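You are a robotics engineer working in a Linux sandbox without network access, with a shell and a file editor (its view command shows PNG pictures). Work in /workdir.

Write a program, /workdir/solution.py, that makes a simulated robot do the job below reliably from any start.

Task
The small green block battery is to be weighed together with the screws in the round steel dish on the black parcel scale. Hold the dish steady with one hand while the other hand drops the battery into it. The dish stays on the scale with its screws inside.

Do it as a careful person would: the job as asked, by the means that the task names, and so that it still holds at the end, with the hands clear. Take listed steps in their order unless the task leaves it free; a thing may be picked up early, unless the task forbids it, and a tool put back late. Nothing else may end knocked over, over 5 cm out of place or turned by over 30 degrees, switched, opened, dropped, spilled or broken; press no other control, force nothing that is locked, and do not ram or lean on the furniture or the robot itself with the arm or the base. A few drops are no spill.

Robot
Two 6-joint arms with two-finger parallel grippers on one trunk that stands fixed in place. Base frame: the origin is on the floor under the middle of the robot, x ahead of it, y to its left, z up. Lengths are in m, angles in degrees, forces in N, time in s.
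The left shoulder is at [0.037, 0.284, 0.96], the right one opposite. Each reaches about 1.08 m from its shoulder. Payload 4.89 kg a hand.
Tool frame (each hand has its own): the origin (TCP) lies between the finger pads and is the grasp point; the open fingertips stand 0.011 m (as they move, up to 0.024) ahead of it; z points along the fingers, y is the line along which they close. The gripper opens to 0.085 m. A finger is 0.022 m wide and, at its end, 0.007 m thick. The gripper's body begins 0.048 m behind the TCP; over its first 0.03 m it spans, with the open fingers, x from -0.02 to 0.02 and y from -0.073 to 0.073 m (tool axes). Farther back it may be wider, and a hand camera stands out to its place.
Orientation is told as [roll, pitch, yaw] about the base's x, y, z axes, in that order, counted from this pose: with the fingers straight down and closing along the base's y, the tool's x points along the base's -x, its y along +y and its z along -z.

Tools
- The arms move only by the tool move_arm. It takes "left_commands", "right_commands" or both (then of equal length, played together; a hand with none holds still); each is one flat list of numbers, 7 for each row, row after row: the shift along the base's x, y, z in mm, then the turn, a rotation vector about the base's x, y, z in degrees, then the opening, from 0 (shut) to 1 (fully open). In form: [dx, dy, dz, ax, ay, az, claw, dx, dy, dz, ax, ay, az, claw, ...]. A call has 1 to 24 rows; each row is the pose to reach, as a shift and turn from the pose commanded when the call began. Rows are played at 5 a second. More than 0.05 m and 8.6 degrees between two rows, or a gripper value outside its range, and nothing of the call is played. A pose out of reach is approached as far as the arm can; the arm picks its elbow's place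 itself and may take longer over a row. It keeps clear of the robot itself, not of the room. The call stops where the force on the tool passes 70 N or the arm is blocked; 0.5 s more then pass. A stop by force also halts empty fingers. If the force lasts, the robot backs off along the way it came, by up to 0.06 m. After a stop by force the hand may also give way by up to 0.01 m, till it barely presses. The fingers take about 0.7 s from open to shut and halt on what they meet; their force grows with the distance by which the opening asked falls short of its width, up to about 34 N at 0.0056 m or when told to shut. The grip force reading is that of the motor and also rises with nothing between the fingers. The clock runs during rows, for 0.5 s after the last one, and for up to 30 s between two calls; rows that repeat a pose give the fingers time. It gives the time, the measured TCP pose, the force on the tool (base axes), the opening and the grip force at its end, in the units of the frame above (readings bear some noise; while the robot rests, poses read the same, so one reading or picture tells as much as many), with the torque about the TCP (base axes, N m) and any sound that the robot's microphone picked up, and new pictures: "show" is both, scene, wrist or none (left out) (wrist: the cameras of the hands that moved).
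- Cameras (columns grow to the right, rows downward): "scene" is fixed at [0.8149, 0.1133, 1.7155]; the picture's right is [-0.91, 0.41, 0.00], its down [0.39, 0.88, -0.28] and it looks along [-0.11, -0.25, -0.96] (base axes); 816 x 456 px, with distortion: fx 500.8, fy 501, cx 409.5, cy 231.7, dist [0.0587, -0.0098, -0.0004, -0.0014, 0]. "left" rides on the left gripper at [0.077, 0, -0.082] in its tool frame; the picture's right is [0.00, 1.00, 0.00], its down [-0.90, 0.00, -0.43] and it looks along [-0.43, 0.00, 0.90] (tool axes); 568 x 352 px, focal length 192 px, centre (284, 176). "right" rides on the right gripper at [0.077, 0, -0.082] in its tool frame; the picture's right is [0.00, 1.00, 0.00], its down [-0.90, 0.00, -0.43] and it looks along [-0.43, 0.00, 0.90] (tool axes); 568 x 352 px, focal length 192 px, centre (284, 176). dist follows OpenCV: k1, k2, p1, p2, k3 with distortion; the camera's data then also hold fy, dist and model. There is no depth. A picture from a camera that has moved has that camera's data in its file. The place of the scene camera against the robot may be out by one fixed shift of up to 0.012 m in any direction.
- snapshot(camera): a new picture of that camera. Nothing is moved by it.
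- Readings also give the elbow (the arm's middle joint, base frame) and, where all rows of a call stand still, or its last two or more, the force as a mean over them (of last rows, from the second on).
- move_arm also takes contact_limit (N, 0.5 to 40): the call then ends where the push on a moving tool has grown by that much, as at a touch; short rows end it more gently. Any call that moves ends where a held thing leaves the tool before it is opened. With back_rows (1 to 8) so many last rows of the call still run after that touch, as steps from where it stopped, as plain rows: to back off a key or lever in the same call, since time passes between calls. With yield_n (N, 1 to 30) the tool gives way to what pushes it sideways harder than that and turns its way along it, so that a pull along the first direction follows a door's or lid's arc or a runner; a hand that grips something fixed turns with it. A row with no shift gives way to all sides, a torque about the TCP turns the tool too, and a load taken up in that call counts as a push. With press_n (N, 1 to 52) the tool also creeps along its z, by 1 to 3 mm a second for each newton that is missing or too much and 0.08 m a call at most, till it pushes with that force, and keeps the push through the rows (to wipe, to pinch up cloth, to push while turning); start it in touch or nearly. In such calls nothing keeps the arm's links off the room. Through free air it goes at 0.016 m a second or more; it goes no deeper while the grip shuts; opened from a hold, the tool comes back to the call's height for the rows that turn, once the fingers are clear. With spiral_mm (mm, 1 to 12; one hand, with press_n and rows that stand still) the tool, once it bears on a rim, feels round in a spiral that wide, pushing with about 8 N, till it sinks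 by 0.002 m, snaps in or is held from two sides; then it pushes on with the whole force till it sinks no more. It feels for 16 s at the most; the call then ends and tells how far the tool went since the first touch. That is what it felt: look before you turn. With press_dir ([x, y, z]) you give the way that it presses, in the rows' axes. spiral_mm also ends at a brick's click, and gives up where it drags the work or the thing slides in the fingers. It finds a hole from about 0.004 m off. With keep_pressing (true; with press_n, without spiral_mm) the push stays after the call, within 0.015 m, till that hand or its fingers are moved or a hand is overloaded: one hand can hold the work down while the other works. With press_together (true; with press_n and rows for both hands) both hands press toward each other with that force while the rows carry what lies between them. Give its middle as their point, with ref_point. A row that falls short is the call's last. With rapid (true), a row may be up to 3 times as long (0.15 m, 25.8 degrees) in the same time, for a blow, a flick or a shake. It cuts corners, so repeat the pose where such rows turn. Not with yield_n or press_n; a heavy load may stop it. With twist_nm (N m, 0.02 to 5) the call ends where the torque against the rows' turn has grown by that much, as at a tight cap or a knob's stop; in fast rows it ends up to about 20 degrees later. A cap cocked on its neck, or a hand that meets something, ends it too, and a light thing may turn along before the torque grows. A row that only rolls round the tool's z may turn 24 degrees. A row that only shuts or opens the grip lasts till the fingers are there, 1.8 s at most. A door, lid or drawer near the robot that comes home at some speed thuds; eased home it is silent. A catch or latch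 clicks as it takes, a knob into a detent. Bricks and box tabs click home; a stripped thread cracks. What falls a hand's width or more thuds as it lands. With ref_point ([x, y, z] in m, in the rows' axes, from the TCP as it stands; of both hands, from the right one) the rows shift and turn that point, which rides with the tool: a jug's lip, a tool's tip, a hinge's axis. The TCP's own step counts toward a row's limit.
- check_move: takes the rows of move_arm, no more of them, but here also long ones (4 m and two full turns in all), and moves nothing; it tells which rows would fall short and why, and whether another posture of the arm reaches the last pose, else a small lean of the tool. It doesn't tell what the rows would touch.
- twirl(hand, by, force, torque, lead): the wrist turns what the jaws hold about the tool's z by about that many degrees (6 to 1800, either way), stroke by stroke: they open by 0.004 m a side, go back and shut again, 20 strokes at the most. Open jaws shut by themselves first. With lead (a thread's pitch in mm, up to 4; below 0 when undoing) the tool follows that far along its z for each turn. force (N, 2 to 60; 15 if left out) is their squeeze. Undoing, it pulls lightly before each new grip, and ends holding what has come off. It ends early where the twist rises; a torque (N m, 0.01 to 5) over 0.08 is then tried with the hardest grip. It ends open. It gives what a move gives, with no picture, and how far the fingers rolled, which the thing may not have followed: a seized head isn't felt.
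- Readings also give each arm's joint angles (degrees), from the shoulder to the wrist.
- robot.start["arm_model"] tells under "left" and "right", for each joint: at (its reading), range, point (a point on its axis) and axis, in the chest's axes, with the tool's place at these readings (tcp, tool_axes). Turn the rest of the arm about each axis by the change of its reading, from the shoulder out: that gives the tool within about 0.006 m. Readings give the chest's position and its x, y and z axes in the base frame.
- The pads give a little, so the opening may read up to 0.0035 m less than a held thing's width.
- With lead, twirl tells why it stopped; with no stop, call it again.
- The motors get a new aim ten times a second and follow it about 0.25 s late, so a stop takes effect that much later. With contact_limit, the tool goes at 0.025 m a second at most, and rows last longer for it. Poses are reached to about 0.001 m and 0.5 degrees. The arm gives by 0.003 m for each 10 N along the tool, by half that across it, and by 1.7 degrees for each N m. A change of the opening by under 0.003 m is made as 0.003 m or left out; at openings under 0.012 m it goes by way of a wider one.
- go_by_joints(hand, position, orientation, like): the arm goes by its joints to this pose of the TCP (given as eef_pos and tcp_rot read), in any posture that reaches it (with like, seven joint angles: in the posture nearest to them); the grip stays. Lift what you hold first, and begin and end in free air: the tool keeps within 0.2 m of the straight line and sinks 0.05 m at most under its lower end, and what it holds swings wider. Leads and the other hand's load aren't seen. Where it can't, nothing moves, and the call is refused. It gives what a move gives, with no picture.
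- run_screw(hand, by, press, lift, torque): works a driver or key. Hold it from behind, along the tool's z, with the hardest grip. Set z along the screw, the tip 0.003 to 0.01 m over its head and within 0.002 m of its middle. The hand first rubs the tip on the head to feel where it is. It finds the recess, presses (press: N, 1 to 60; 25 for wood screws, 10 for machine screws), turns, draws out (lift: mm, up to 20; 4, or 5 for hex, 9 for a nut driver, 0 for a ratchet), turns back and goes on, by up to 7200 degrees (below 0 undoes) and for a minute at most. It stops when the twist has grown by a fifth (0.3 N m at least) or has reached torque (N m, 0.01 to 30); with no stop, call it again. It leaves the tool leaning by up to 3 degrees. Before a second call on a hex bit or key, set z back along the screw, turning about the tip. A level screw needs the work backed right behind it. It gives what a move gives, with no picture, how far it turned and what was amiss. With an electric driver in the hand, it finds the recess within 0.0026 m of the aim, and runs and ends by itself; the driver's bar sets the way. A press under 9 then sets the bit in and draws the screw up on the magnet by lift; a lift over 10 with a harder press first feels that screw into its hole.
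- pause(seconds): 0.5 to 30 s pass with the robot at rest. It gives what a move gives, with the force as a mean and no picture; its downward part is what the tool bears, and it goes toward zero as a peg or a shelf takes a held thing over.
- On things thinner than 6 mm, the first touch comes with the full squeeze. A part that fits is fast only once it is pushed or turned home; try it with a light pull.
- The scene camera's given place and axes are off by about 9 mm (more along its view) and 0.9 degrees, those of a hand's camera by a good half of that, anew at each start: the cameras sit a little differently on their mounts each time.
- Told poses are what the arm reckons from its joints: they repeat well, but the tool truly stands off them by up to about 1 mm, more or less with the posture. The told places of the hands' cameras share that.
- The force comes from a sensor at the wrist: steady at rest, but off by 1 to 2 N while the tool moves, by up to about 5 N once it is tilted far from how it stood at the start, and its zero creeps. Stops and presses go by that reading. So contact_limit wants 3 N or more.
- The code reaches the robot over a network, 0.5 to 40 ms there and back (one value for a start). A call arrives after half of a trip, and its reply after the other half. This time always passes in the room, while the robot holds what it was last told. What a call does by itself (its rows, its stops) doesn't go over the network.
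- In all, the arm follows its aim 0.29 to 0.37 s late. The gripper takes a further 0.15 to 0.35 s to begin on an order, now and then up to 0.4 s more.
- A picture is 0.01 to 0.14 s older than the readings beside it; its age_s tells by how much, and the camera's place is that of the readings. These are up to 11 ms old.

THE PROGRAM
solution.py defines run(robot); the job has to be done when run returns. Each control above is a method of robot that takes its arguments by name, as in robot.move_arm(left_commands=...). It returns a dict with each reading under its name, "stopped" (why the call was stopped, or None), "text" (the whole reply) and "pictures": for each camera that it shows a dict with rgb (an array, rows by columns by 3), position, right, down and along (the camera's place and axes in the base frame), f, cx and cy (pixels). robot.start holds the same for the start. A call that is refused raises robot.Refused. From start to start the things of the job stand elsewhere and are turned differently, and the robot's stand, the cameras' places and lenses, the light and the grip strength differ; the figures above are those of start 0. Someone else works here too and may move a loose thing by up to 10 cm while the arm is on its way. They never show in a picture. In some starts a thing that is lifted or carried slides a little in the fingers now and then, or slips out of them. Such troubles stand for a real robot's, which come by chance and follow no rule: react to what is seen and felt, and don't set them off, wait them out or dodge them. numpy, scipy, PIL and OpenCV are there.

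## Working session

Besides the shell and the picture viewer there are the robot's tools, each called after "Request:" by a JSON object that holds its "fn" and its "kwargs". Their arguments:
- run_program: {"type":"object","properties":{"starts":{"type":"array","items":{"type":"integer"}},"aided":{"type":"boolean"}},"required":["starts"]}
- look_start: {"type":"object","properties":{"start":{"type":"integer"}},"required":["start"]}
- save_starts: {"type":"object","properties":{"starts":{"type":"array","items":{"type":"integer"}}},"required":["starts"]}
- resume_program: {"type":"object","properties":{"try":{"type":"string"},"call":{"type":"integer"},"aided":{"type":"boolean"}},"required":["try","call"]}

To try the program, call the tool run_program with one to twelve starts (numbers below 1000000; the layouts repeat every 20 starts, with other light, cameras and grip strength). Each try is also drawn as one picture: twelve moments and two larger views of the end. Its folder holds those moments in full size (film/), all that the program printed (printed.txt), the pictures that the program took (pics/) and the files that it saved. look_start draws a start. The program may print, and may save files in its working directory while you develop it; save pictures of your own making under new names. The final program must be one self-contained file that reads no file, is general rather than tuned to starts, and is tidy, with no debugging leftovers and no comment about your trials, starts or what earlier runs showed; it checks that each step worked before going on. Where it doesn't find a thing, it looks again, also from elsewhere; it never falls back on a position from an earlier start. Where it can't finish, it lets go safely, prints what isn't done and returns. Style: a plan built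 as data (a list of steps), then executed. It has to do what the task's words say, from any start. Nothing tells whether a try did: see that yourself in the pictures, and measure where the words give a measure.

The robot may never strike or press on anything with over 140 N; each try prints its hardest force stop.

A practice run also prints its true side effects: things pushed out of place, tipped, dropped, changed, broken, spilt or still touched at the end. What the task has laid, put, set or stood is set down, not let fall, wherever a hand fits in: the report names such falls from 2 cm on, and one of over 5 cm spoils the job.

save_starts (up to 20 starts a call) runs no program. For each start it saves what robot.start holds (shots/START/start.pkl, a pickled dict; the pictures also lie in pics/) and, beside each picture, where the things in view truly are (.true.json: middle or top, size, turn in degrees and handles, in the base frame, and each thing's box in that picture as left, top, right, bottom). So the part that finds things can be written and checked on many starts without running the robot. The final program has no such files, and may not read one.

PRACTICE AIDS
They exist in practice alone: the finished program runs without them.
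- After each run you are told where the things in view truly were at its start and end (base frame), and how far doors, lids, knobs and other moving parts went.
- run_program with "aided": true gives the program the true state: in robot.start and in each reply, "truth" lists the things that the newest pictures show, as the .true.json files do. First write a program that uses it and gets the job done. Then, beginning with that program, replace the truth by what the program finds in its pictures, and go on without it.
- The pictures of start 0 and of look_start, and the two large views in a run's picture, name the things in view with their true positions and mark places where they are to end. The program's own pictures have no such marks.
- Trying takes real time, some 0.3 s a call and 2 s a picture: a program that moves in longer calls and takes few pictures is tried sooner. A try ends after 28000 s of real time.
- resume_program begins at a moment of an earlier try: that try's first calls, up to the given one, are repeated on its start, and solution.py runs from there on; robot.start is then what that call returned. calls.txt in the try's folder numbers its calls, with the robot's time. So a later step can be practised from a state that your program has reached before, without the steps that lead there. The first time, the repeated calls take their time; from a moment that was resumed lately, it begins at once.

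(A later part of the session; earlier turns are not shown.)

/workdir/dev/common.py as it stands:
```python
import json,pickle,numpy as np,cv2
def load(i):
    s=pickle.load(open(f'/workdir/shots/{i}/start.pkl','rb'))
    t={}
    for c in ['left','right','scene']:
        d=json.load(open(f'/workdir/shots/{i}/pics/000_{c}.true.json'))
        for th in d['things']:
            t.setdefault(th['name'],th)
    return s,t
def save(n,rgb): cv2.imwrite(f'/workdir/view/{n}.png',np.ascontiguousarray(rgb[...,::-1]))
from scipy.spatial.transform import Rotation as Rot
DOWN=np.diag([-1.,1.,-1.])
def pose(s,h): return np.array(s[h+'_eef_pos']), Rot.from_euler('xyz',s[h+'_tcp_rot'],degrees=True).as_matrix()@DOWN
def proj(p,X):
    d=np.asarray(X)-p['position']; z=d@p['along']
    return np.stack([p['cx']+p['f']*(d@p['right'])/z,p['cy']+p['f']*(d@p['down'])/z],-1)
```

View /workdir/view/f.png

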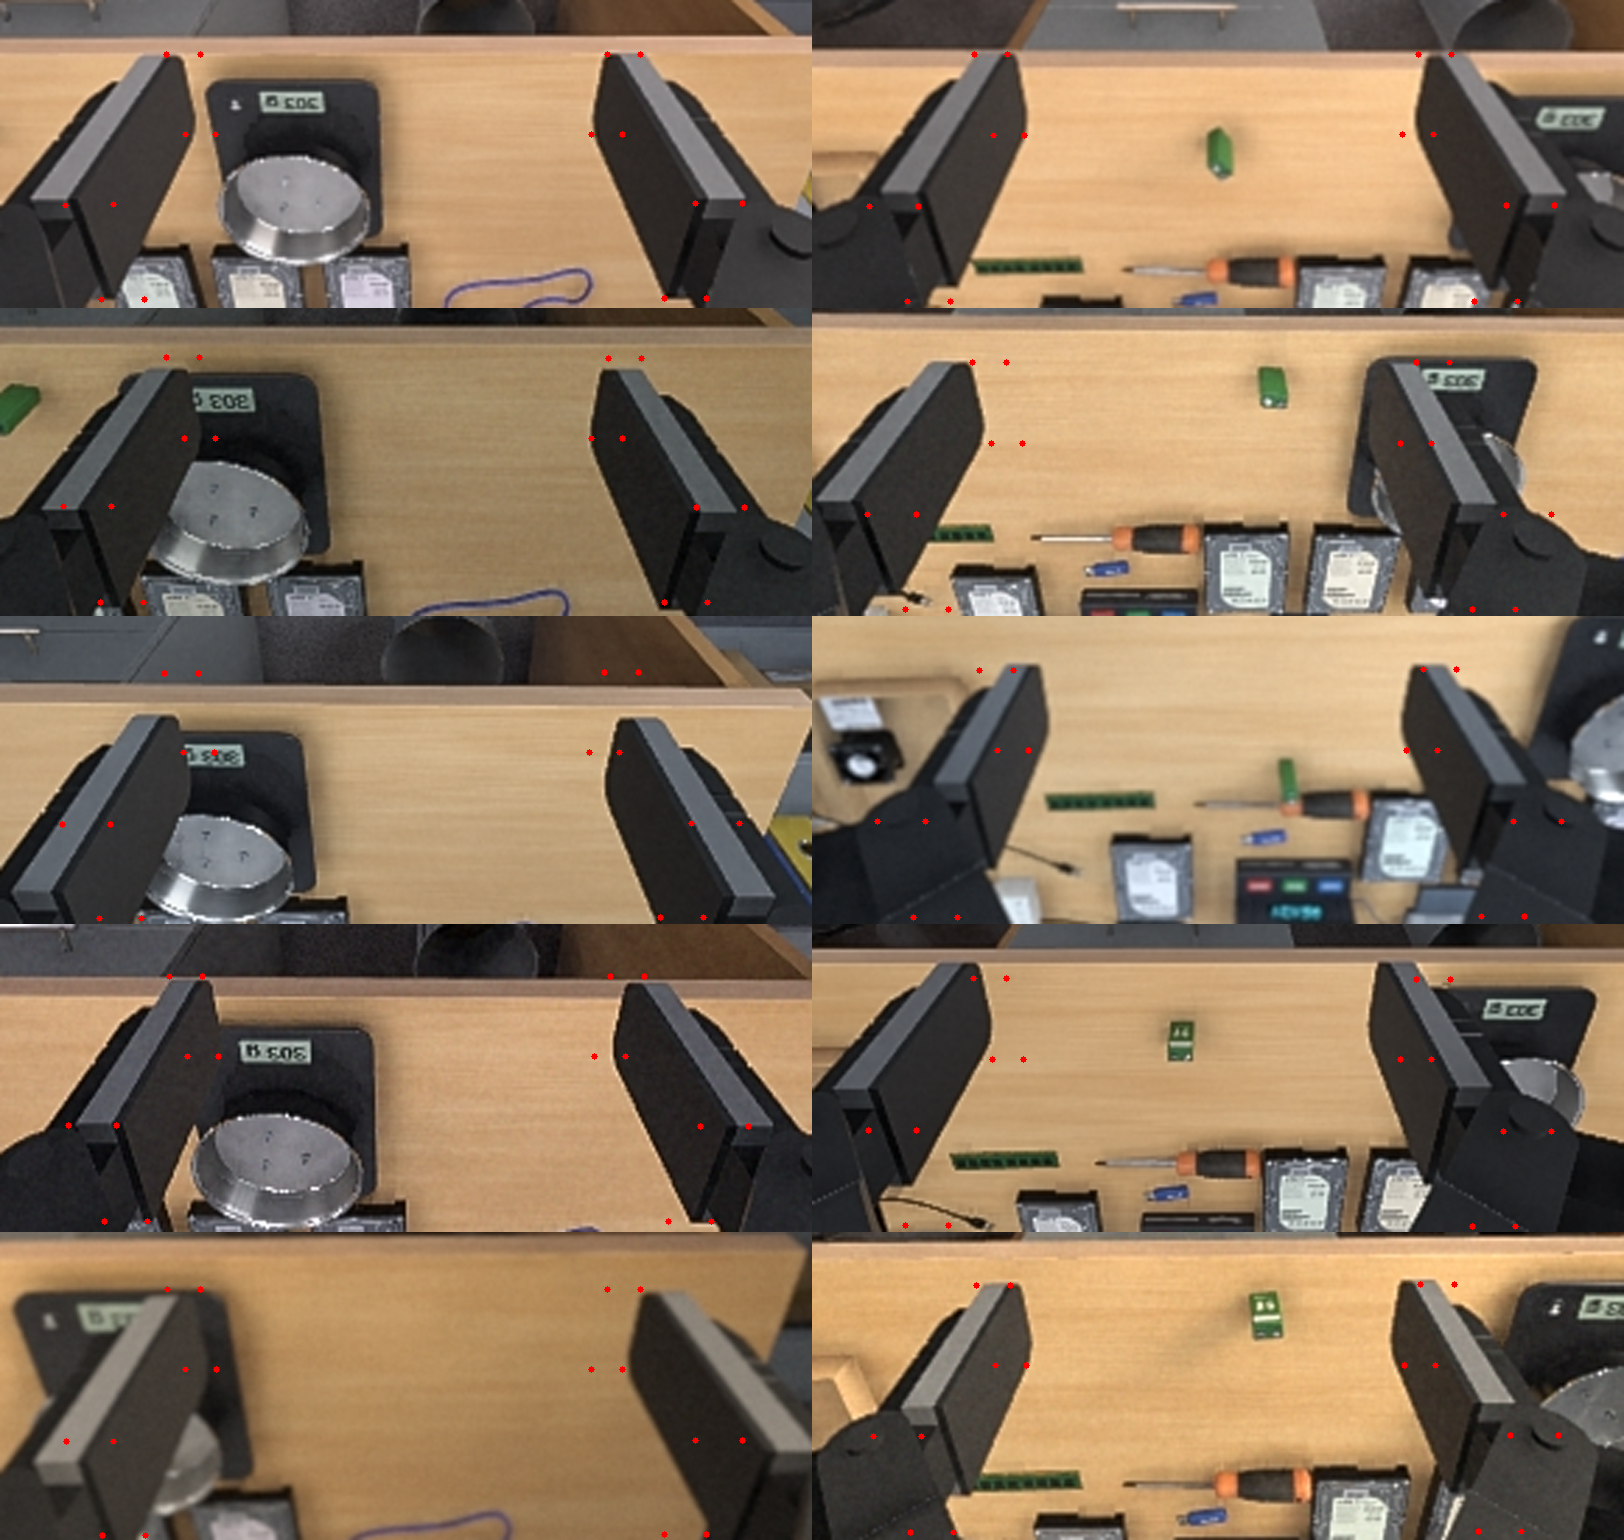

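```bash
cd /workdir/dev; cat > cal.py <<'E'
from common import *
from scipy.ndimage import map_coordinates
def sample(img,px):
    return map_coordinates(img,[px[...,1],px[...,0]],order=1,mode='constant')
def pad_edges(w,tip=.011,back=-.0265,hx=.011,th=.007):
    i=w/2;o=i+th
    E=[((hx,i,tip-.002),(hx,i,back+.002),(0,1,0),10),    # grey side / dark face
       ((hx,o,tip-.002),(hx,o,back+.002),(0,1,0),0),
       ((hx,i+.0015,tip),(hx,o-.0015,tip),(0,0,1),5),
       ((hx,i+.0015,back),(hx,o-.0015,back),(0,0,1),5),
       ((hx-.003,i,tip),(-hx+.003,i,tip),(0,0,1),8),
       ((-hx,i,tip-.004),(-hx,i,back+.004),(-1,0,0),10)]
    P=[];T=[];K=[]
    for s in (-1,1):
        for k,(a,b,out,n) in enumerate(E):
            a=np.array(a)*[1,s,1];b=np.array(b)*[1,s,1];out=np.array(out)*[1,s,1]
            for t in np.linspace(0,1,n): P.append(a+(b-a)*t);T.append((b-a,out));K.append(k)
    return np.array(P),np.array(T),np.array(K)
if __name__=='__main__':
  import time
  ims=[];res=[]
  for i in range(20):
    s,t=load(i)
    for c in ['left','right']:
        t0=time.time()
        p=s['pictures'][c];x,R=pose(s,c)
        P,T,K=pad_edges(s[c+'_opening'])
        X=x+P@R.T
        u0=proj(p,X);tg=proj(p,X+T[:,0]@R.T*.01)-u0;o=proj(p,X+T[:,1]@R.T*.001)-u0
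        n=np.c_[-tg[:,1],tg[:,0]];n/=np.linalg.norm(n,axis=1)[:,None];n*=np.sign((n*o).sum(1))[:,None]
        L=np.log(p['rgb'].astype(np.float32).mean(2)+15)
        A=np.array([p['right'],p['down'],p['along']])
        best=np.zeros(3)
        for step,m,sig in ((.0012,13,1.5),(.0003,6,.8)):
            G=cv2.GaussianBlur(L,(0,0),sig)
            g=np.stack(np.meshgrid(*[np.arange(-m,m+1)]*3),-1).reshape(-1,3)*[1,1,1.5]*step+best
            u=proj(p,X[None]-(g@A)[:,None])
            d=sample(G,u+n*sig)-sample(G,u-n*sig)
            d=np.where(K==2,np.abs(d),np.where(K==3,d,d))
            sc=np.tanh(d/.35).mean(1)
            best=g[sc.argmax()]
        q=dict(p);q['position']=p['position']+best@A
        print(i,c,np.round(best*1000,1),round(sc.max(),2),round(time.time()-t0,2))
        res.append(best)
        im=cv2.resize(p['rgb'][190:300,170:400],None,fx=2.4,fy=2.4,interpolation=cv2.INTER_CUBIC)
        for u in proj(q,X): cv2.circle(im,tuple(int(k) for k in (u+.5-[170,190])*2.4),1,(255,0,0),-1)
        ims.append(im)
  print(np.mean(res,0),np.std(res,0))
  for j in (0,18): save(f'f{j}',np.vstack([np.hstack(ims[k:k+3]) for k in range(j,j+18,3)]))
E
python3 cal.py
```

```text
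0 left [2.4 3.9 6.3] 0.72 0.25
0 right [-1.5  3.3  2.7] 0.65 0.16
1 left [2.4 1.5 4. ] 0.58 0.15
1 right [7.8 3.  2.7] 0.55 0.15
2 left [ 1.2 -3.3 11.7] 0.52 0.15
2 right [-1.5  2.4 -9. ] 0.67 0.15
3 left [-1.8  2.7  4.9] 0.54 0.14
3 right [ 7.2  6.3 -0.4] 0.78 0.14
4 left [-6.   1.2  5.4] 0.44 0.13
4 right [ 1.2  2.4 -6.3] 0.64 0.14
5 left [ 2.4 -0.6  2.3] 0.58 0.14
5 right [-0.9 -1.2 -2.2] 0.66 0.13
6 left [1.8 1.8 4.5] 0.62 0.13
6 right [ 0.6 -1.5  2.7] 0.66 0.13
7 left [-3.   1.8  9.4] 0.59 0.13
7 right [ 0.   3.3 -3.6] 0.51 0.13
8 left [-0.3 -3.3 -1.4] 0.6 0.13
8 right [0.6 0.3 0.5] 0.5 0.12
9 left [ 0.9 -8.4 -0.9] 0.54 0.13
9 right [-3.   0.3 -6.3] 0.62 0.13
10 left [ 2.7  1.5 -0.4] 0.71 0.13
10 right [-1.2  2.7  3.2] 0.68 0.13
11 left [-1.8 -1.2 -2.7] 0.61 0.13
11 right [ 1.2 -1.2  4.5] 0.69 0.14
12 left [-3.   4.8  3.6] 0.65 0.15
12 right [-0.9  0.9  3.6] 0.57 0.14
13 left [-3.   0.6  4.5] 0.6 0.13
13 right [4.8 0.9 7.6] 0.63 0.13
14 left [ 2.4 -0.9 10.3] 0.58 0.15
14 right [-2.7  2.7 -2.7] 0.55 0.17
15 left [ 3.  -0.9  0. ] 0.61 0.14
15 right [4.2 4.8 2.7] 0.56 0.15
16 left [-0.6 -4.8  1.8] 0.64 0.15
16 right [ 1.2  0.  -3.6] 0.61 0.14
17 left [-3.6  4.2 12.6] 0.56 0.15
17 right [-0.6  2.7 -4. ] 0.65 0.14
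18 left [ 1.2 -1.2  3.6] 0.67 0.14
18 right [3.  0.9 3.6] 0.66 0.14
19 left [3.9 0.3 6.3] 0.55 0.14
19 right [ 1.2  1.5 -6.8] 0.73 0.14
[0.0005475 0.000855  0.0018675] [0.00285228 0.00275653 0.00497911]
```

View /workdir/view/f0.png

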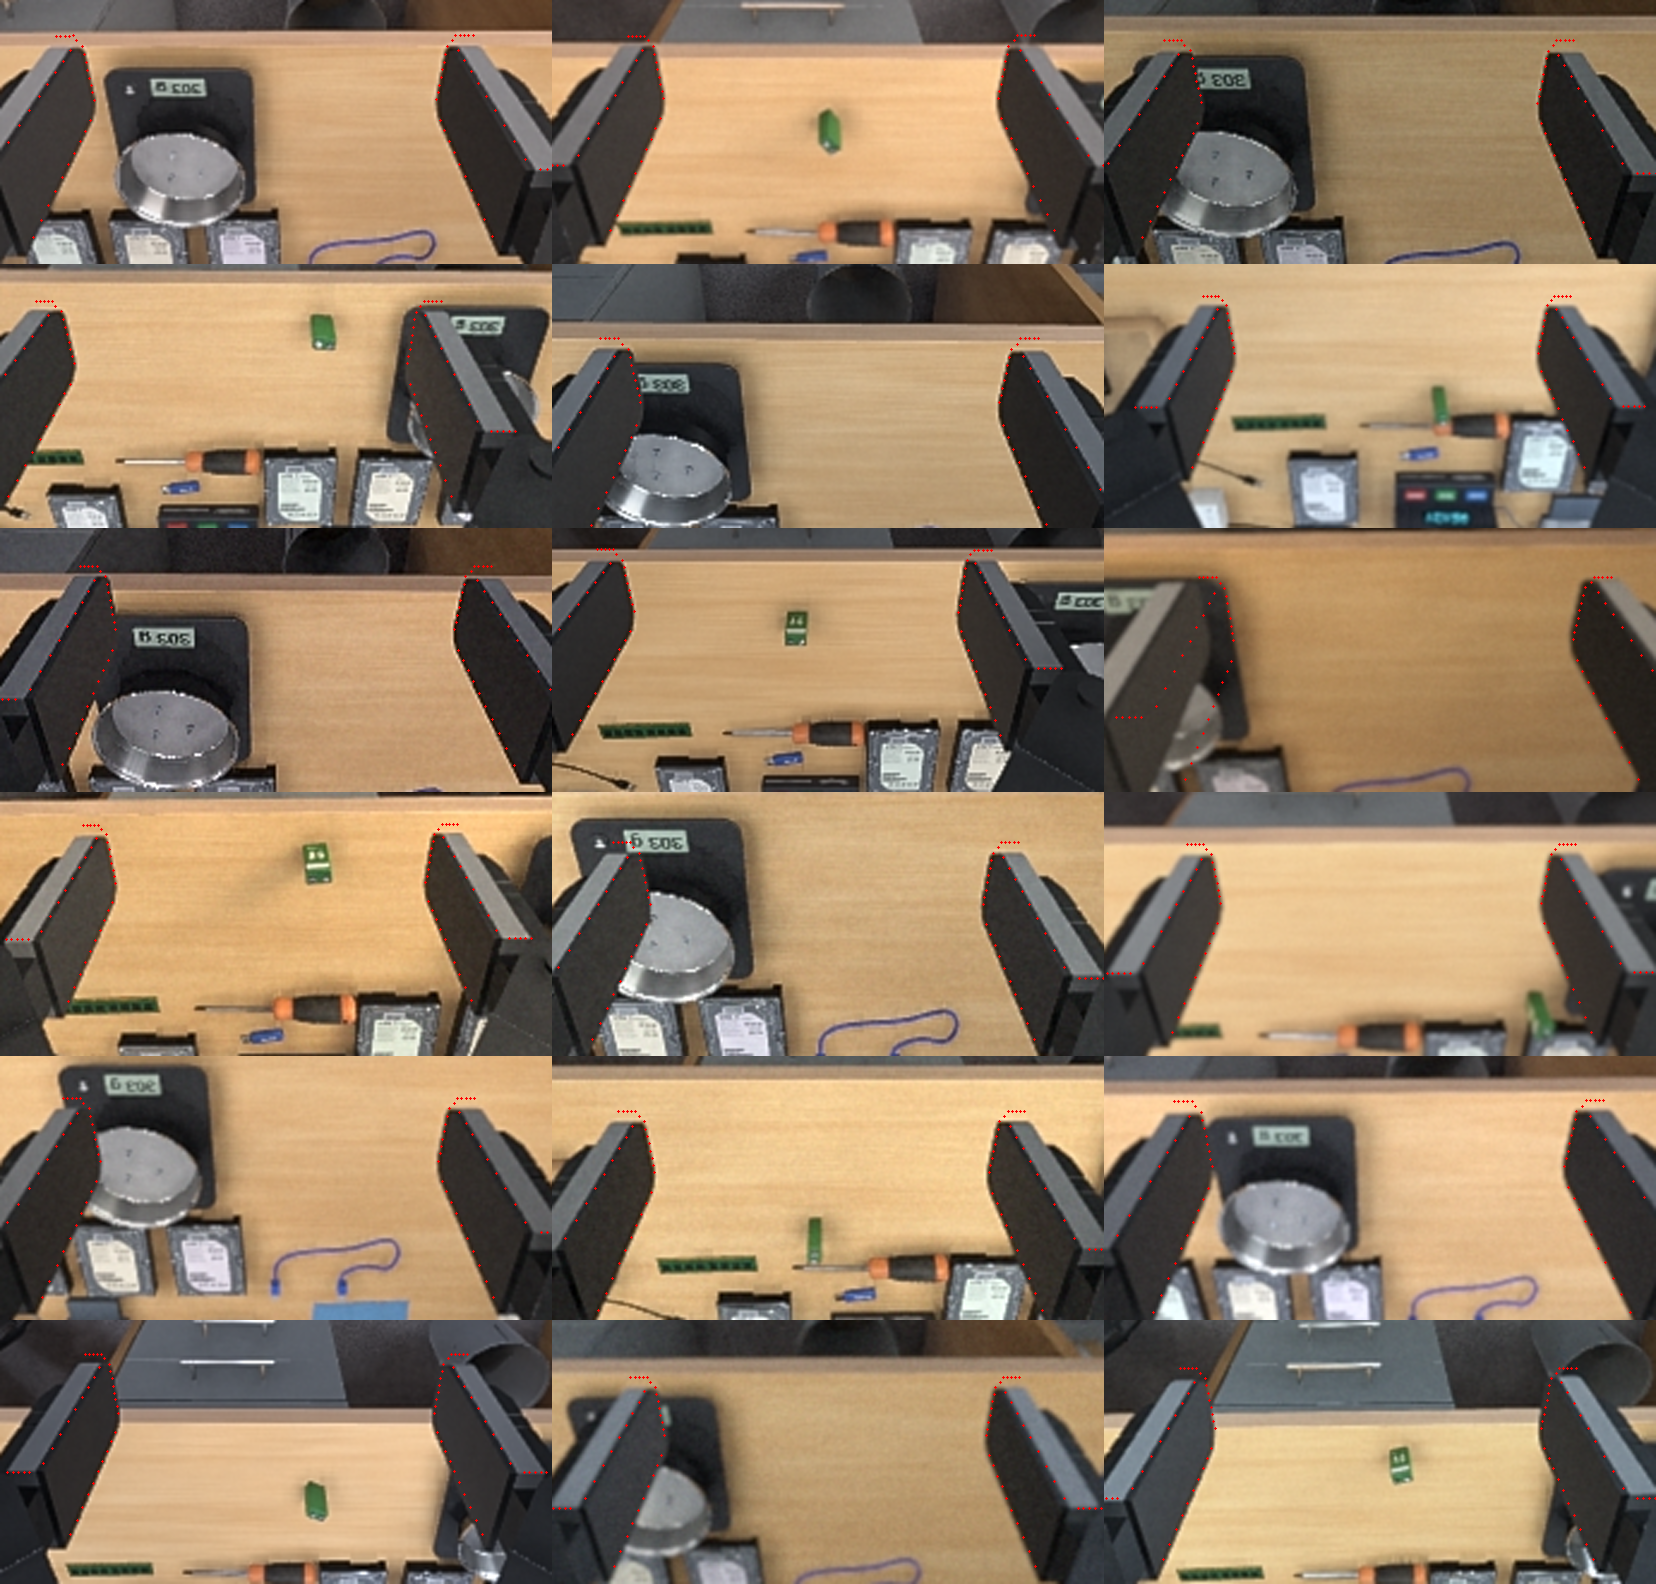

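Request:
{"fn": "save_starts", "kwargs": {"starts": [20,21,22,23,24,25,26,27,28,29,30,31,32,33,34,35,36,37,38,39]}}

```text
shots/20: start.pkl, pics/000_scene.true.json, pics/000_right.true.json, pics/000_left.true.json
shots/21: start.pkl, pics/000_scene.true.json, pics/000_right.true.json, pics/000_left.true.json
shots/22: start.pkl, pics/000_scene.true.json, pics/000_right.true.json, pics/000_left.true.json
shots/23: start.pkl, pics/000_scene.true.json, pics/000_right.true.json, pics/000_left.true.json
shots/24: start.pkl, pics/000_scene.true.json, pics/000_right.true.json, pics/000_left.true.json
shots/25: start.pkl, pics/000_scene.true.json, pics/000_right.true.json, pics/000_left.true.json
shots/26: start.pkl, pics/000_scene.true.json, pics/000_right.true.json, pics/000_left.true.json
shots/27: start.pkl, pics/000_scene.true.json, pics/000_right.true.json, pics/000_left.true.json
shots/28: start.pkl, pics/000_scene.true.json, pics/000_right.true.json, pics/000_left.true.json
shots/29: start.pkl, pics/000_scene.true.json, pics/000_right.true.json, pics/000_left.true.json
shots/30: start.pkl, pics/000_scene.true.json, pics/000_right.true.json, pics/000_left.true.json
shots/31: start.pkl, pics/000_scene.true.json, pics/000_right.true.json, pics/000_left.true.json
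shots/32: start.pkl, pics/000_scene.true.json, pics/000_right.true.json, pics/000_left.true.json
shots/33: start.pkl, pics/000_scene.true.json, pics/000_right.true.json, pics/000_left.true.json
shots/34: start.pkl, pics/000_scene.true.json, pics/000_right.true.json, pics/000_left.true.json
shots/35: start.pkl, pics/000_scene.true.json, pics/000_right.true.json, pics/000_left.true.json
shots/36: start.pkl, pics/000_scene.true.json, pics/000_right.true.json, pics/000_left.true.json
shots/37: start.pkl, pics/000_scene.true.json, pics/000_right.true.json, pics/000_left.true.json
shots/38: start.pkl, pics/000_scene.true.json, pics/000_right.true.json, pics/000_left.true.json
shots/39: start.pkl, pics/000_scene.true.json, pics/000_right.true.json, pics/000_left.true.json
```

Request:
{"fn": "save_starts", "kwargs": {"starts": [40,41,42,43,44,45,46,47,48,49,50,51,52,53,54,55,56,57,58,59]}}

```text
shots/40: start.pkl, pics/000_scene.true.json, pics/000_right.true.json, pics/000_left.true.json
shots/41: start.pkl, pics/000_scene.true.json, pics/000_right.true.json, pics/000_left.true.json
shots/42: start.pkl, pics/000_scene.true.json, pics/000_right.true.json, pics/000_left.true.json
shots/43: start.pkl, pics/000_scene.true.json, pics/000_right.true.json, pics/000_left.true.json
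shots/44: start.pkl, pics/000_scene.true.json, pics/000_right.true.json, pics/000_left.true.json
shots/45: start.pkl, pics/000_scene.true.json, pics/000_right.true.json, pics/000_left.true.json
shots/46: start.pkl, pics/000_scene.true.json, pics/000_right.true.json, pics/000_left.true.json
shots/47: start.pkl, pics/000_scene.true.json, pics/000_right.true.json, pics/000_left.true.json
shots/48: start.pkl, pics/000_scene.true.json, pics/000_right.true.json, pics/000_left.true.json
shots/49: start.pkl, pics/000_scene.true.json, pics/000_right.true.json, pics/000_left.true.json
shots/50: start.pkl, pics/000_scene.true.json, pics/000_right.true.json, pics/000_left.true.json
shots/51: start.pkl, pics/000_scene.true.json, pics/000_right.true.json, pics/000_left.true.json
shots/52: start.pkl, pics/000_scene.true.json, pics/000_right.true.json, pics/000_left.true.json
shots/53: start.pkl, pics/000_scene.true.json, pics/000_right.true.json, pics/000_left.true.json
shots/54: start.pkl, pics/000_scene.true.json, pics/000_right.true.json, pics/000_left.true.json
shots/55: start.pkl, pics/000_scene.true.json, pics/000_right.true.json, pics/000_left.true.json
shots/56: start.pkl, pics/000_scene.true.json, pics/000_right.true.json, pics/000_left.true.json
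shots/57: start.pkl, pics/000_scene.true.json, pics/000_right.true.json, pics/000_left.true.json
shots/58: start.pkl, pics/000_scene.true.json, pics/000_right.true.json, pics/000_left.true.json
shots/59: start.pkl, pics/000_scene.true.json, pics/000_right.true.json, pics/000_left.true.json
```

```bash
cd /workdir/dev; python3 -c "
from common import *
s,t=load(0)
p=s['pictures']['left']['rgb']
g=((p/255.)**.6*255).astype(np.uint8)
s,t=load(3)
p=s['pictures']['right']['rgb']
h=((p/255.)**.6*255).astype(np.uint8)
save('g',np.hstack([cv2.resize(g[200:310,345:425],None,fx=10,fy=10,interpolation=cv2.INTER_CUBIC),cv2.resize(h[195:305,135:215],None,fx=10,fy=10,interpolation=cv2.INTER_CUBIC)]))
for i in (0,20,40,5,25,45):
    s,t=load(i); print(i,t['steel parts dish']['centre'],t['block battery']['centre'],t['block battery']['yaw'],s['left_eef_pos'],s['pictures']['scene']['position'])
"
```

```text
0 [0.898, 0.1, 0.789] [0.837, -0.24, 0.774] 35.0 [0.5202, 0.2076, 1.1012] [0.8149 0.1133 1.7155]
20 [0.898, 0.1, 0.789] [0.837, -0.24, 0.774] 35.0 [0.6049, 0.2031, 1.0661] [0.9201 0.0716 1.6863]
40 [0.898, 0.1, 0.789] [0.837, -0.24, 0.774] 35.0 [0.6717, 0.3142, 1.072] [0.9682 0.1713 1.7277]
5 [0.948, 0.1, 0.789] [1.029, -0.015, 0.774] 0.0 [0.6559, 0.2646, 1.065] [ 1.0452 -0.1171  1.6664]
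25 [0.948, 0.1, 0.789] [1.029, -0.015, 0.774] 0.0 [0.6111, 0.2925, 1.0469] [0.9139 0.1031 1.7273]
45 [0.948, 0.1, 0.789] [1.029, -0.015, 0.774] 0.0 [0.6167, 0.2639, 1.0933] [0.8991 0.1385 1.7074]
```

View /workdir/view/g.png

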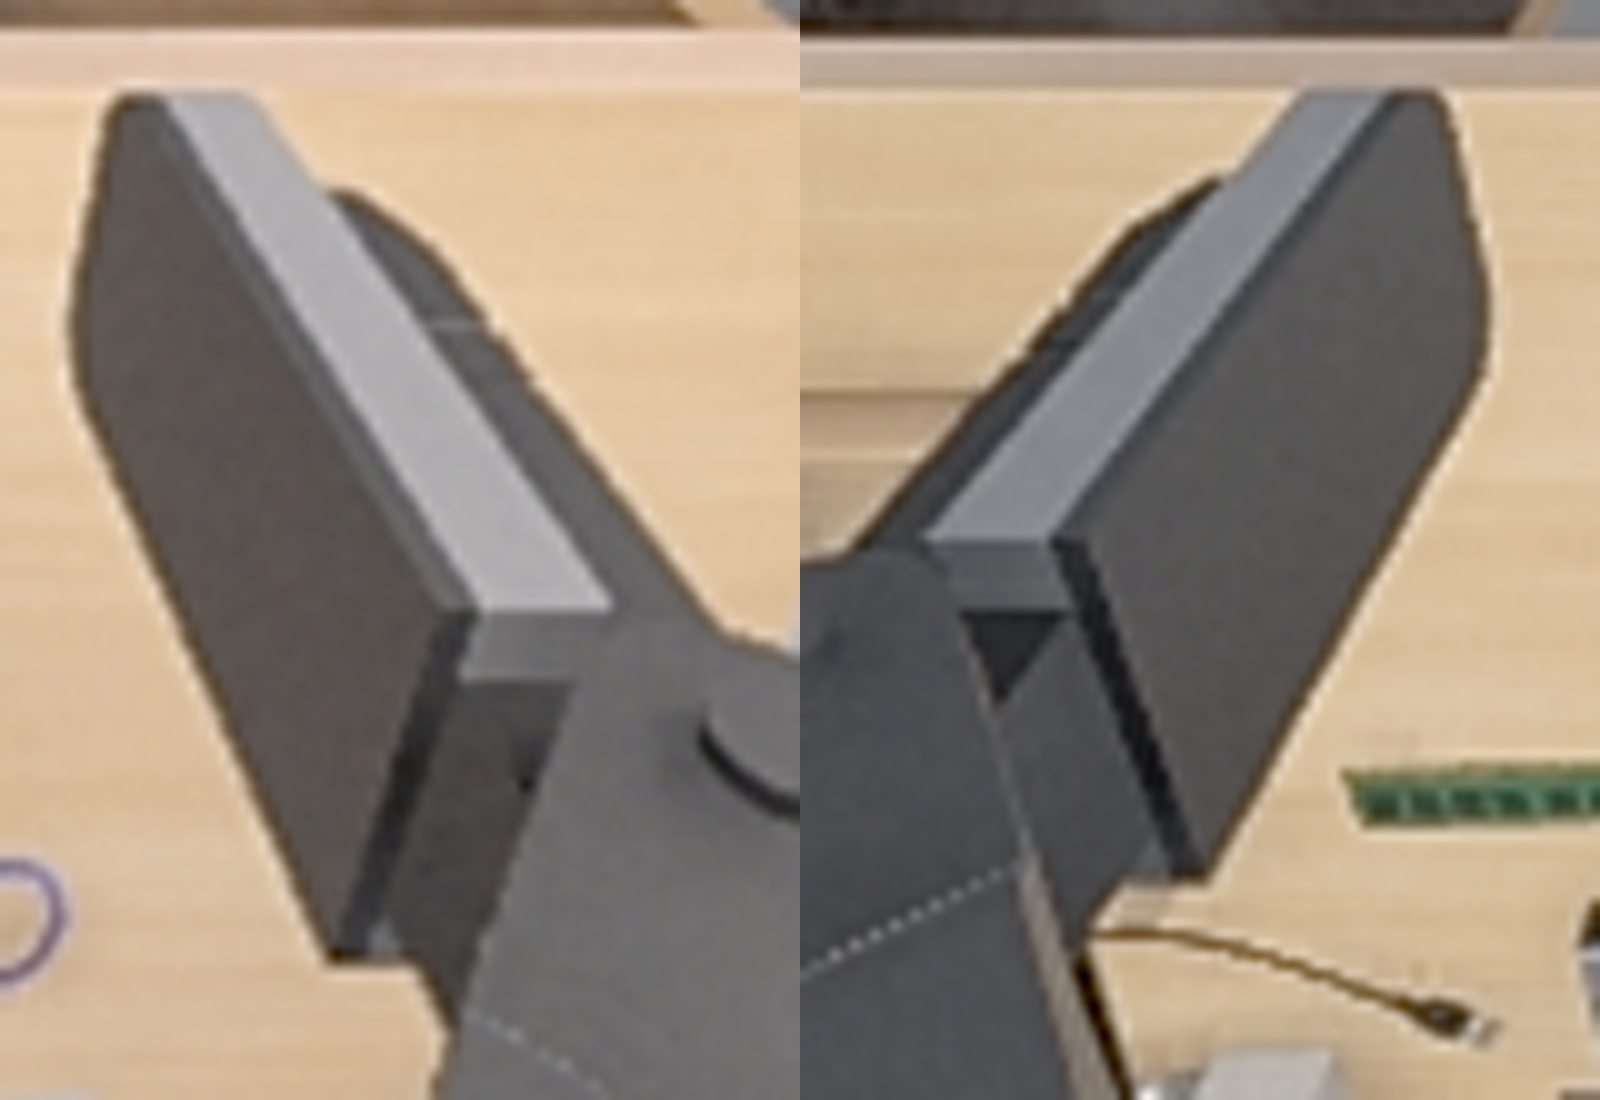

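```bash
cd /workdir/dev; cat > cal.py <<'E'
from common import *
from scipy.ndimage import map_coordinates
def sample(img,px):
    return map_coordinates(img,[px[...,1],px[...,0]],order=1,mode='constant')
def pad_edges(w,off):
    E=[((11,1.5,6),(11,1.5,-24),(0,1,0),10),
       ((11,7.5,-12),(11,7.5,-24),(0,-1,0),5),
       ((10,1,9.5),(10,6,9.5),(0,0,1),6),
       ((11,2.5,-26.5),(11,6.5,-26.5),(0,0,1),5),
       ((6,0,11),(-6,0,11),(0,0,1),8),
       ((-11,0,5),(-11,0,-23),(-1,0,0),10)]
    P=[];T=[];K=[]
    for s in (-1,1):
        for k,(a,b,out,n) in enumerate(E):
            out=np.array(out)
            a=((np.array(a)+out*off[k])/1000+[0,w/2,0])*[1,s,1];b=((np.array(b)+out*off[k])/1000+[0,w/2,0])*[1,s,1];out=out*[1,s,1]
            for t in np.linspace(0,1,n): P.append(a+(b-a)*t);T.append((b-a,out));K.append(k)
    return np.array(P),np.array(T),np.array(K)
def fit(s,c,off,best=None):
        p=s['pictures'][c];x,R=pose(s,c)
        P,T,K=pad_edges(s[c+'_opening'],off)
        X=x+P@R.T
        u0=proj(p,X);tg=proj(p,X+T[:,0]@R.T*.01)-u0;o=proj(p,X+T[:,1]@R.T*.001)-u0
        n=np.c_[-tg[:,1],tg[:,0]];n/=np.linalg.norm(n,axis=1)[:,None];n*=np.sign((n*o).sum(1))[:,None]
        L=np.log(p['rgb'].astype(np.float32).mean(2)+15)
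        A=np.array([p['right'],p['down'],p['along']])
        st=((.0012,12,1.5),(.0003,6,1.)) if best is None else ((.0003,5,1.),)
        if best is None: best=np.zeros(3)
        for step,m,sig in st:
            G=cv2.GaussianBlur(L,(0,0),sig*.7)
            g=np.stack(np.meshgrid(*[np.arange(-m,m+1)]*3),-1).reshape(-1,3)*[1,1,1.5]*step+best
            u=proj(p,X[None]-(g@A)[:,None])
            d=sample(G,u+n*sig)-sample(G,u-n*sig)
            d=np.where(K==2,np.abs(d),d)
            sc=np.tanh(d/.35).mean(1)
            best=g[sc.argmax()]
        r=np.linspace(-2,2,41)
        u=proj(p,(X-best@A)[None]+r[:,None,None]*(T[:,1]@R.T*.001)[None])
        d=sample(G,u+n*sig)-sample(G,u-n*sig)
        prof=np.array([d[:,K==k].mean(1) for k in range(6)])
        return best,sc.max(),prof,X,A
if __name__=='__main__':
  S=[load(i)[0] for i in range(60)]
  off=np.zeros(6);B={}
  for it in range(4):
    PR=[];SC=[]
    for i,s in enumerate(S):
        for c in ['left','right']:
            B[i,c],sc,prof,X,A=fit(s,c,off,B.get((i,c)) if it<3 else None);PR.append(prof);SC.append(sc)
    m=np.mean(PR,0);d=np.linspace(-2,2,41)[m.argmax(1)]
    b=np.array(list(B.values()))*1000
    print(off.round(2),d.round(2),m.max(1).round(2),b.mean(0).round(2),b.std(0).round(2),np.mean(SC))
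    if it<3: off+=d
  ims=[]
  keys=list(B)
  for j in np.argsort(SC)[:18]:
        i,c=keys[j];best,sc,prof,X,A=fit(S[i],c,off,B[i,c]);p=S[i]['pictures'][c]
        print(i,c,best*1000,sc)
        im=cv2.resize(p['rgb'][190:300,170:400],None,fx=2.4,fy=2.4,interpolation=cv2.INTER_CUBIC)
        for u in proj(p,X-best@A): cv2.circle(im,tuple(int(k) for k in (u+.5-[170,190])*2.4),1,(255,0,0),-1)
        ims.append(im)
  save('f0',np.vstack([np.hstack(ims[k:k+3]) for k in range(0,18,3)]))
E
python3 cal.py
```

```text
[0. 0. 0. 0. 0. 0.] [ 0.2  0.4 -0.5  0.1 -0.7 -0.9] [0.59 0.68 0.24 0.36 0.6  0.66] [ 0.42 -0.04 -0.12] [3.14 3.07 6.25] 0.79287714
[ 0.2  0.4 -0.5  0.1 -0.7 -0.9] [ 0.   0.   0.   0.  -0.1 -0.1] [0.58 0.66 0.25 0.36 0.6  0.65] [ 0.41 -0.05 -0.27] [3.12 3.05 6.28] 0.8168576
[ 0.2  0.4 -0.5  0.1 -0.8 -1. ] [0.1 0.  0.  0.  0.  0. ] [0.58 0.66 0.25 0.37 0.6  0.65] [ 0.4  -0.06 -0.31] [3.12 3.04 6.3 ] 0.8171178
[ 0.3  0.4 -0.5  0.1 -0.8 -1. ] [ 0.  -0.1  0.   0.   0.  -0.1] [0.58 0.66 0.25 0.37 0.6  0.66] [ 0.41 -0.09 -0.39] [3.12 3.04 6.3 ] 0.81738436
4 left [-3.    3.6  10.35] 0.6056235
34 right [ 1.8  -3.3  -0.45] 0.6770334
27 right [-1.8  -5.1  20.25] 0.6915522
50 left [-5.1  3.  -5.4] 0.6950371
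47 right [-4.8  -0.6   5.85] 0.69633335
7 right [ 0.3  2.1 -6.3] 0.697415
25 left [  0.    -1.2  -10.35] 0.7019524
8 right [ 0.6  -0.9  -2.25] 0.7159795
20 left [-5.1  0.   9. ] 0.7174688
21 left [ 4.2  -1.2  -1.35] 0.7203707
42 left [ 2.7  4.2 -1.8] 0.7249501
17 left [-3.6   3.   10.35] 0.73059773
54 left [-5.4  1.5  8.1] 0.7340159
25 right [ -3.    -3.   -14.85] 0.734861
57 left [-1.2 -1.5  1.8] 0.73631686
1 right [8.1  2.1  0.45] 0.7369039
48 right [-0.6  1.8 -8.1] 0.73929864
14 right [-3.    1.8  -4.95] 0.7404041
```

View /workdir/view/f0.png

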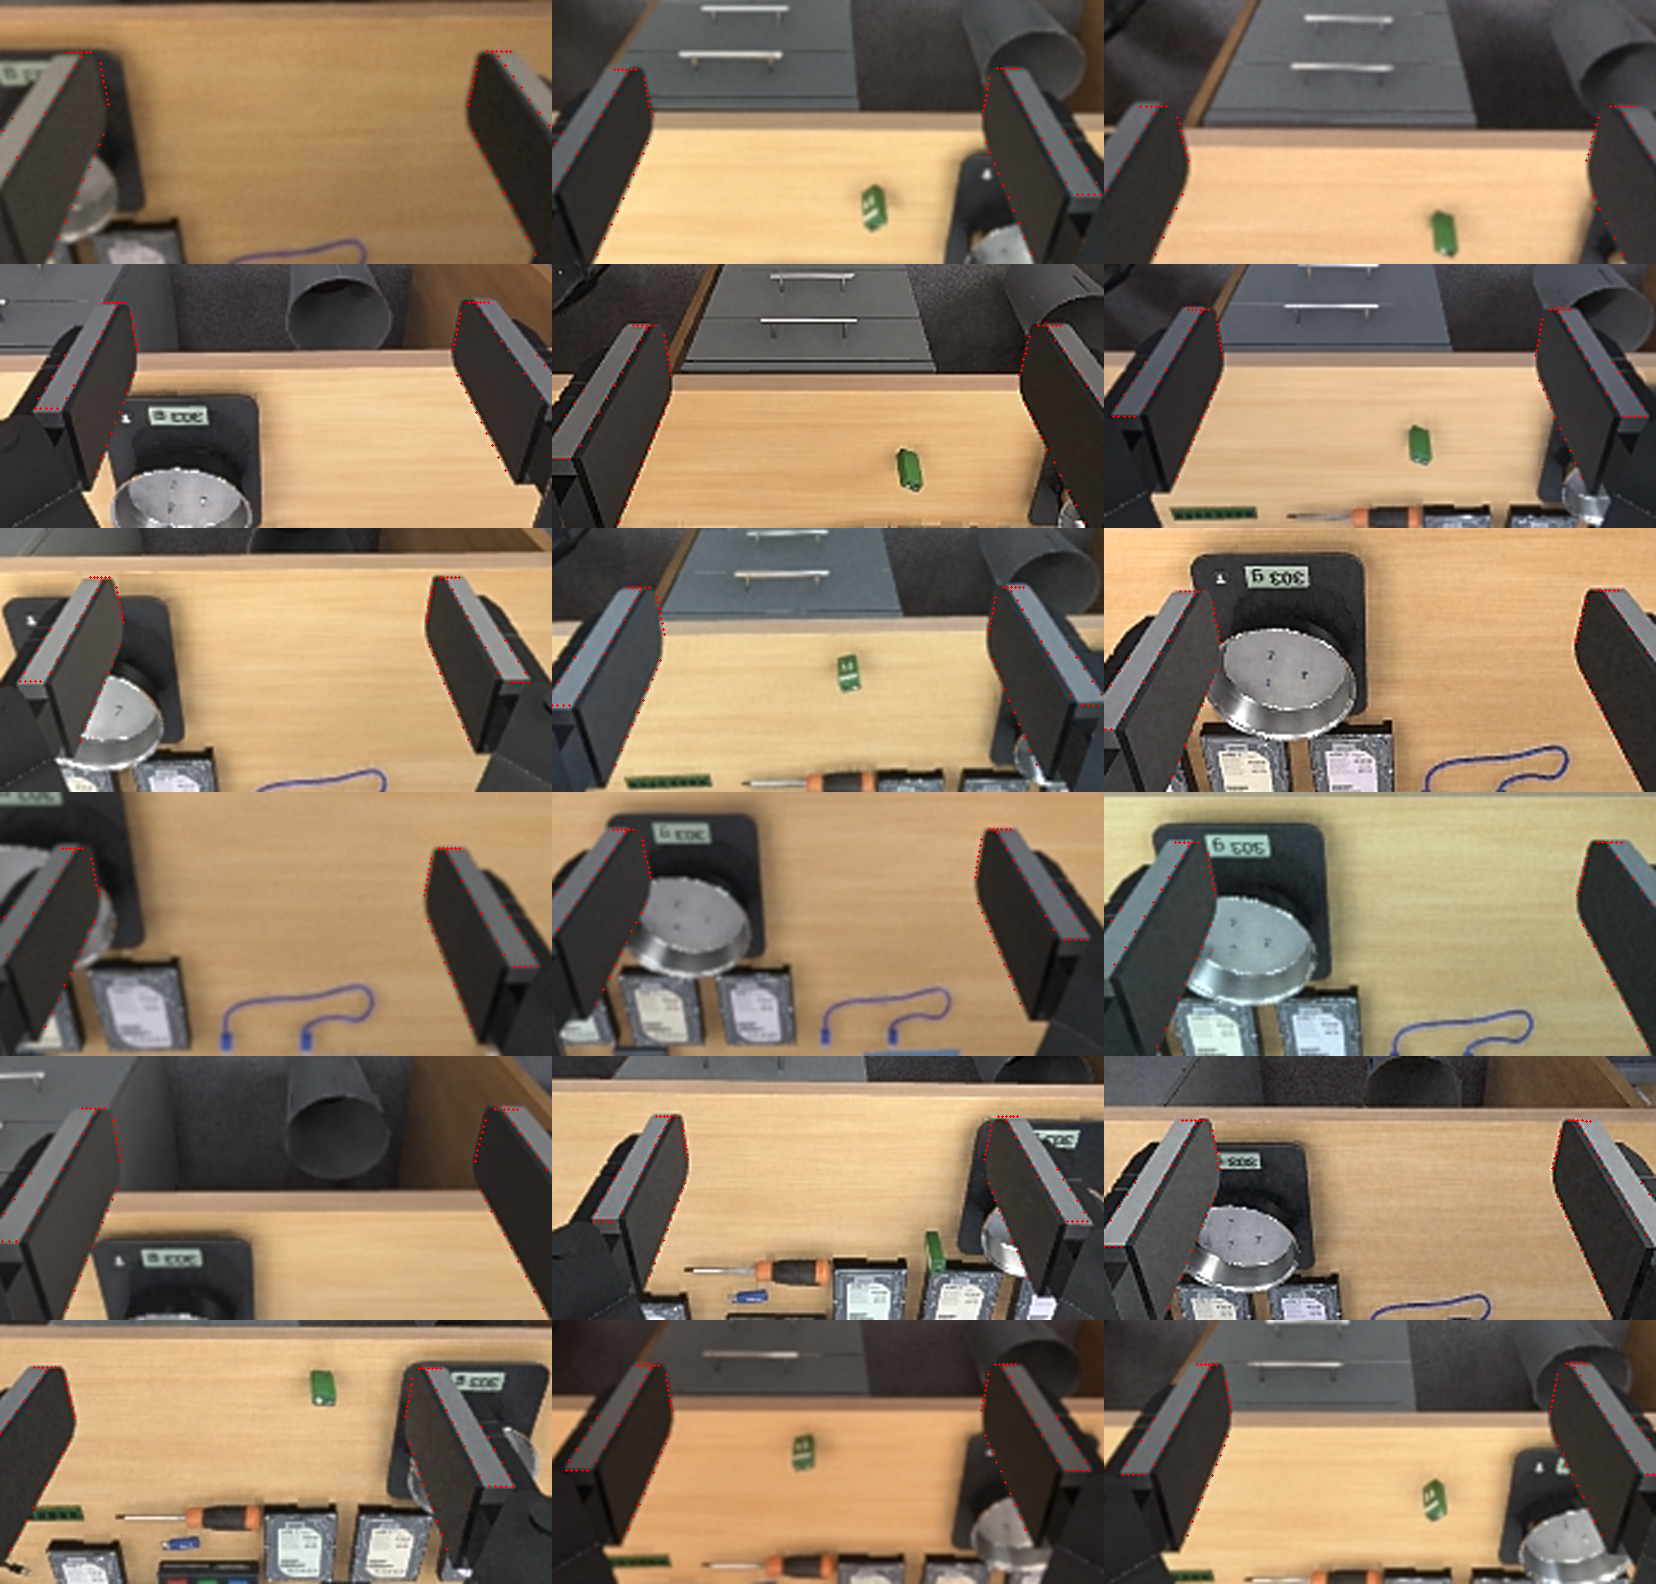

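```bash
cd /workdir/dev; cat > t1.py <<'E'
from cal import *
off=np.array([.3,.4,-.5,.1,-.8,-1.])
log=pickle.load(open('../runs/002_start0/log.pkl','rb'))
b,*_=fit(log[0],'left',off);print(b,fit(log[5],'left',off)[:2],fit(log[0],'right',off)[:2],fit(log[5],'right',off)[:2])
rows=[];crops=[]
for k in (5,6,7):
    p=dict(log[k]['pictures']['left']);p['position']=p['position']+b@np.array([p['right'],p['down'],p['along']])
    for z in (.81,.782):
        a=np.linspace(0,2*np.pi,720);r=np.arange(.05,.085,.00025)
        X=np.stack([.898+r[:,None]*np.cos(a),.1+r[:,None]*np.sin(a),np.full((len(r),720),z)],-1)
        u=proj(p,X).astype(np.float32)
        im=cv2.remap(p['rgb'],u[...,0],u[...,1],cv2.INTER_CUBIC)
        for rr in (.06,.075): im[int(round((rr-.05)/.00025)),::8]=(255,0,0)
        rows.append(im)
    u=proj(p,np.array([.898,.1,.81])).astype(int)
    crops.append(cv2.resize(cv2.getRectSubPix(p['rgb'],(240,240),(float(u[0]),float(u[1]))),(480,480),interpolation=cv2.INTER_CUBIC))
save('a',np.vstack([cv2.resize(np.vstack(rows),None,fx=2,fy=1.3),np.hstack(crops)]))
# colours
W=[];Bt=[]
for i in range(60):
    s,t=load(i)
    for c in ('scene','left','right'):
        d=json.load(open(f'/workdir/shots/{i}/pics/000_{c}.true.json'))
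        im=np.log(s['pictures'][c]['rgb'].astype(float)+8)
        gr=im[...,1]-im[...,0];gb=im[...,1]-im[...,2]
        wood=(gr<0.02)&(gb>.15)&(im[...,1]>4.4)
        w=[np.median(gr[wood]),np.median(gb[wood]),wood.mean()];W.append(w)
        for th in d['things']:
            if 'battery' in th['name'] and 'box' in th and c=='scene':
                x0,y0,x1,y1=th['box'];g=gr[y0:y1,x0:x1].ravel();h=gb[y0:y1,x0:x1].ravel();m=g>np.percentile(g,75)
                Bt.append([np.median(g[m]),np.median(h[m]),np.median(g[m])-w[0],np.median(h[m])-w[1]])
print(np.percentile(W,[0,5,50,95,100],axis=0).round(2));print(np.percentile(Bt,[0,5,50,95,100],axis=0).round(2))
E
python3 t1.py
```

```text
[0.0024 0.0027 0.0045] (array([0.003  , 0.0021 , 0.00405]), np.float32(0.8698089)) (array([-0.0015 ,  0.0021 ,  0.00045]), np.float32(0.8461189)) (array([-0.0012,  0.0018,  0.    ]), np.float32(0.795229))
[[-0.28  0.23  0.11]
 [-0.23  0.26  0.14]
 [-0.19  0.3   0.22]
 [-0.13  0.35  0.32]
 [-0.06  0.39  0.36]]
[[ 0.13  0.21  0.36 -0.12]
 [ 0.23  0.27  0.43 -0.02]
 [ 0.31  0.35  0.51  0.06]
 [ 0.42  0.44  0.59  0.11]
 [ 0.49  0.47  0.6   0.13]]
```

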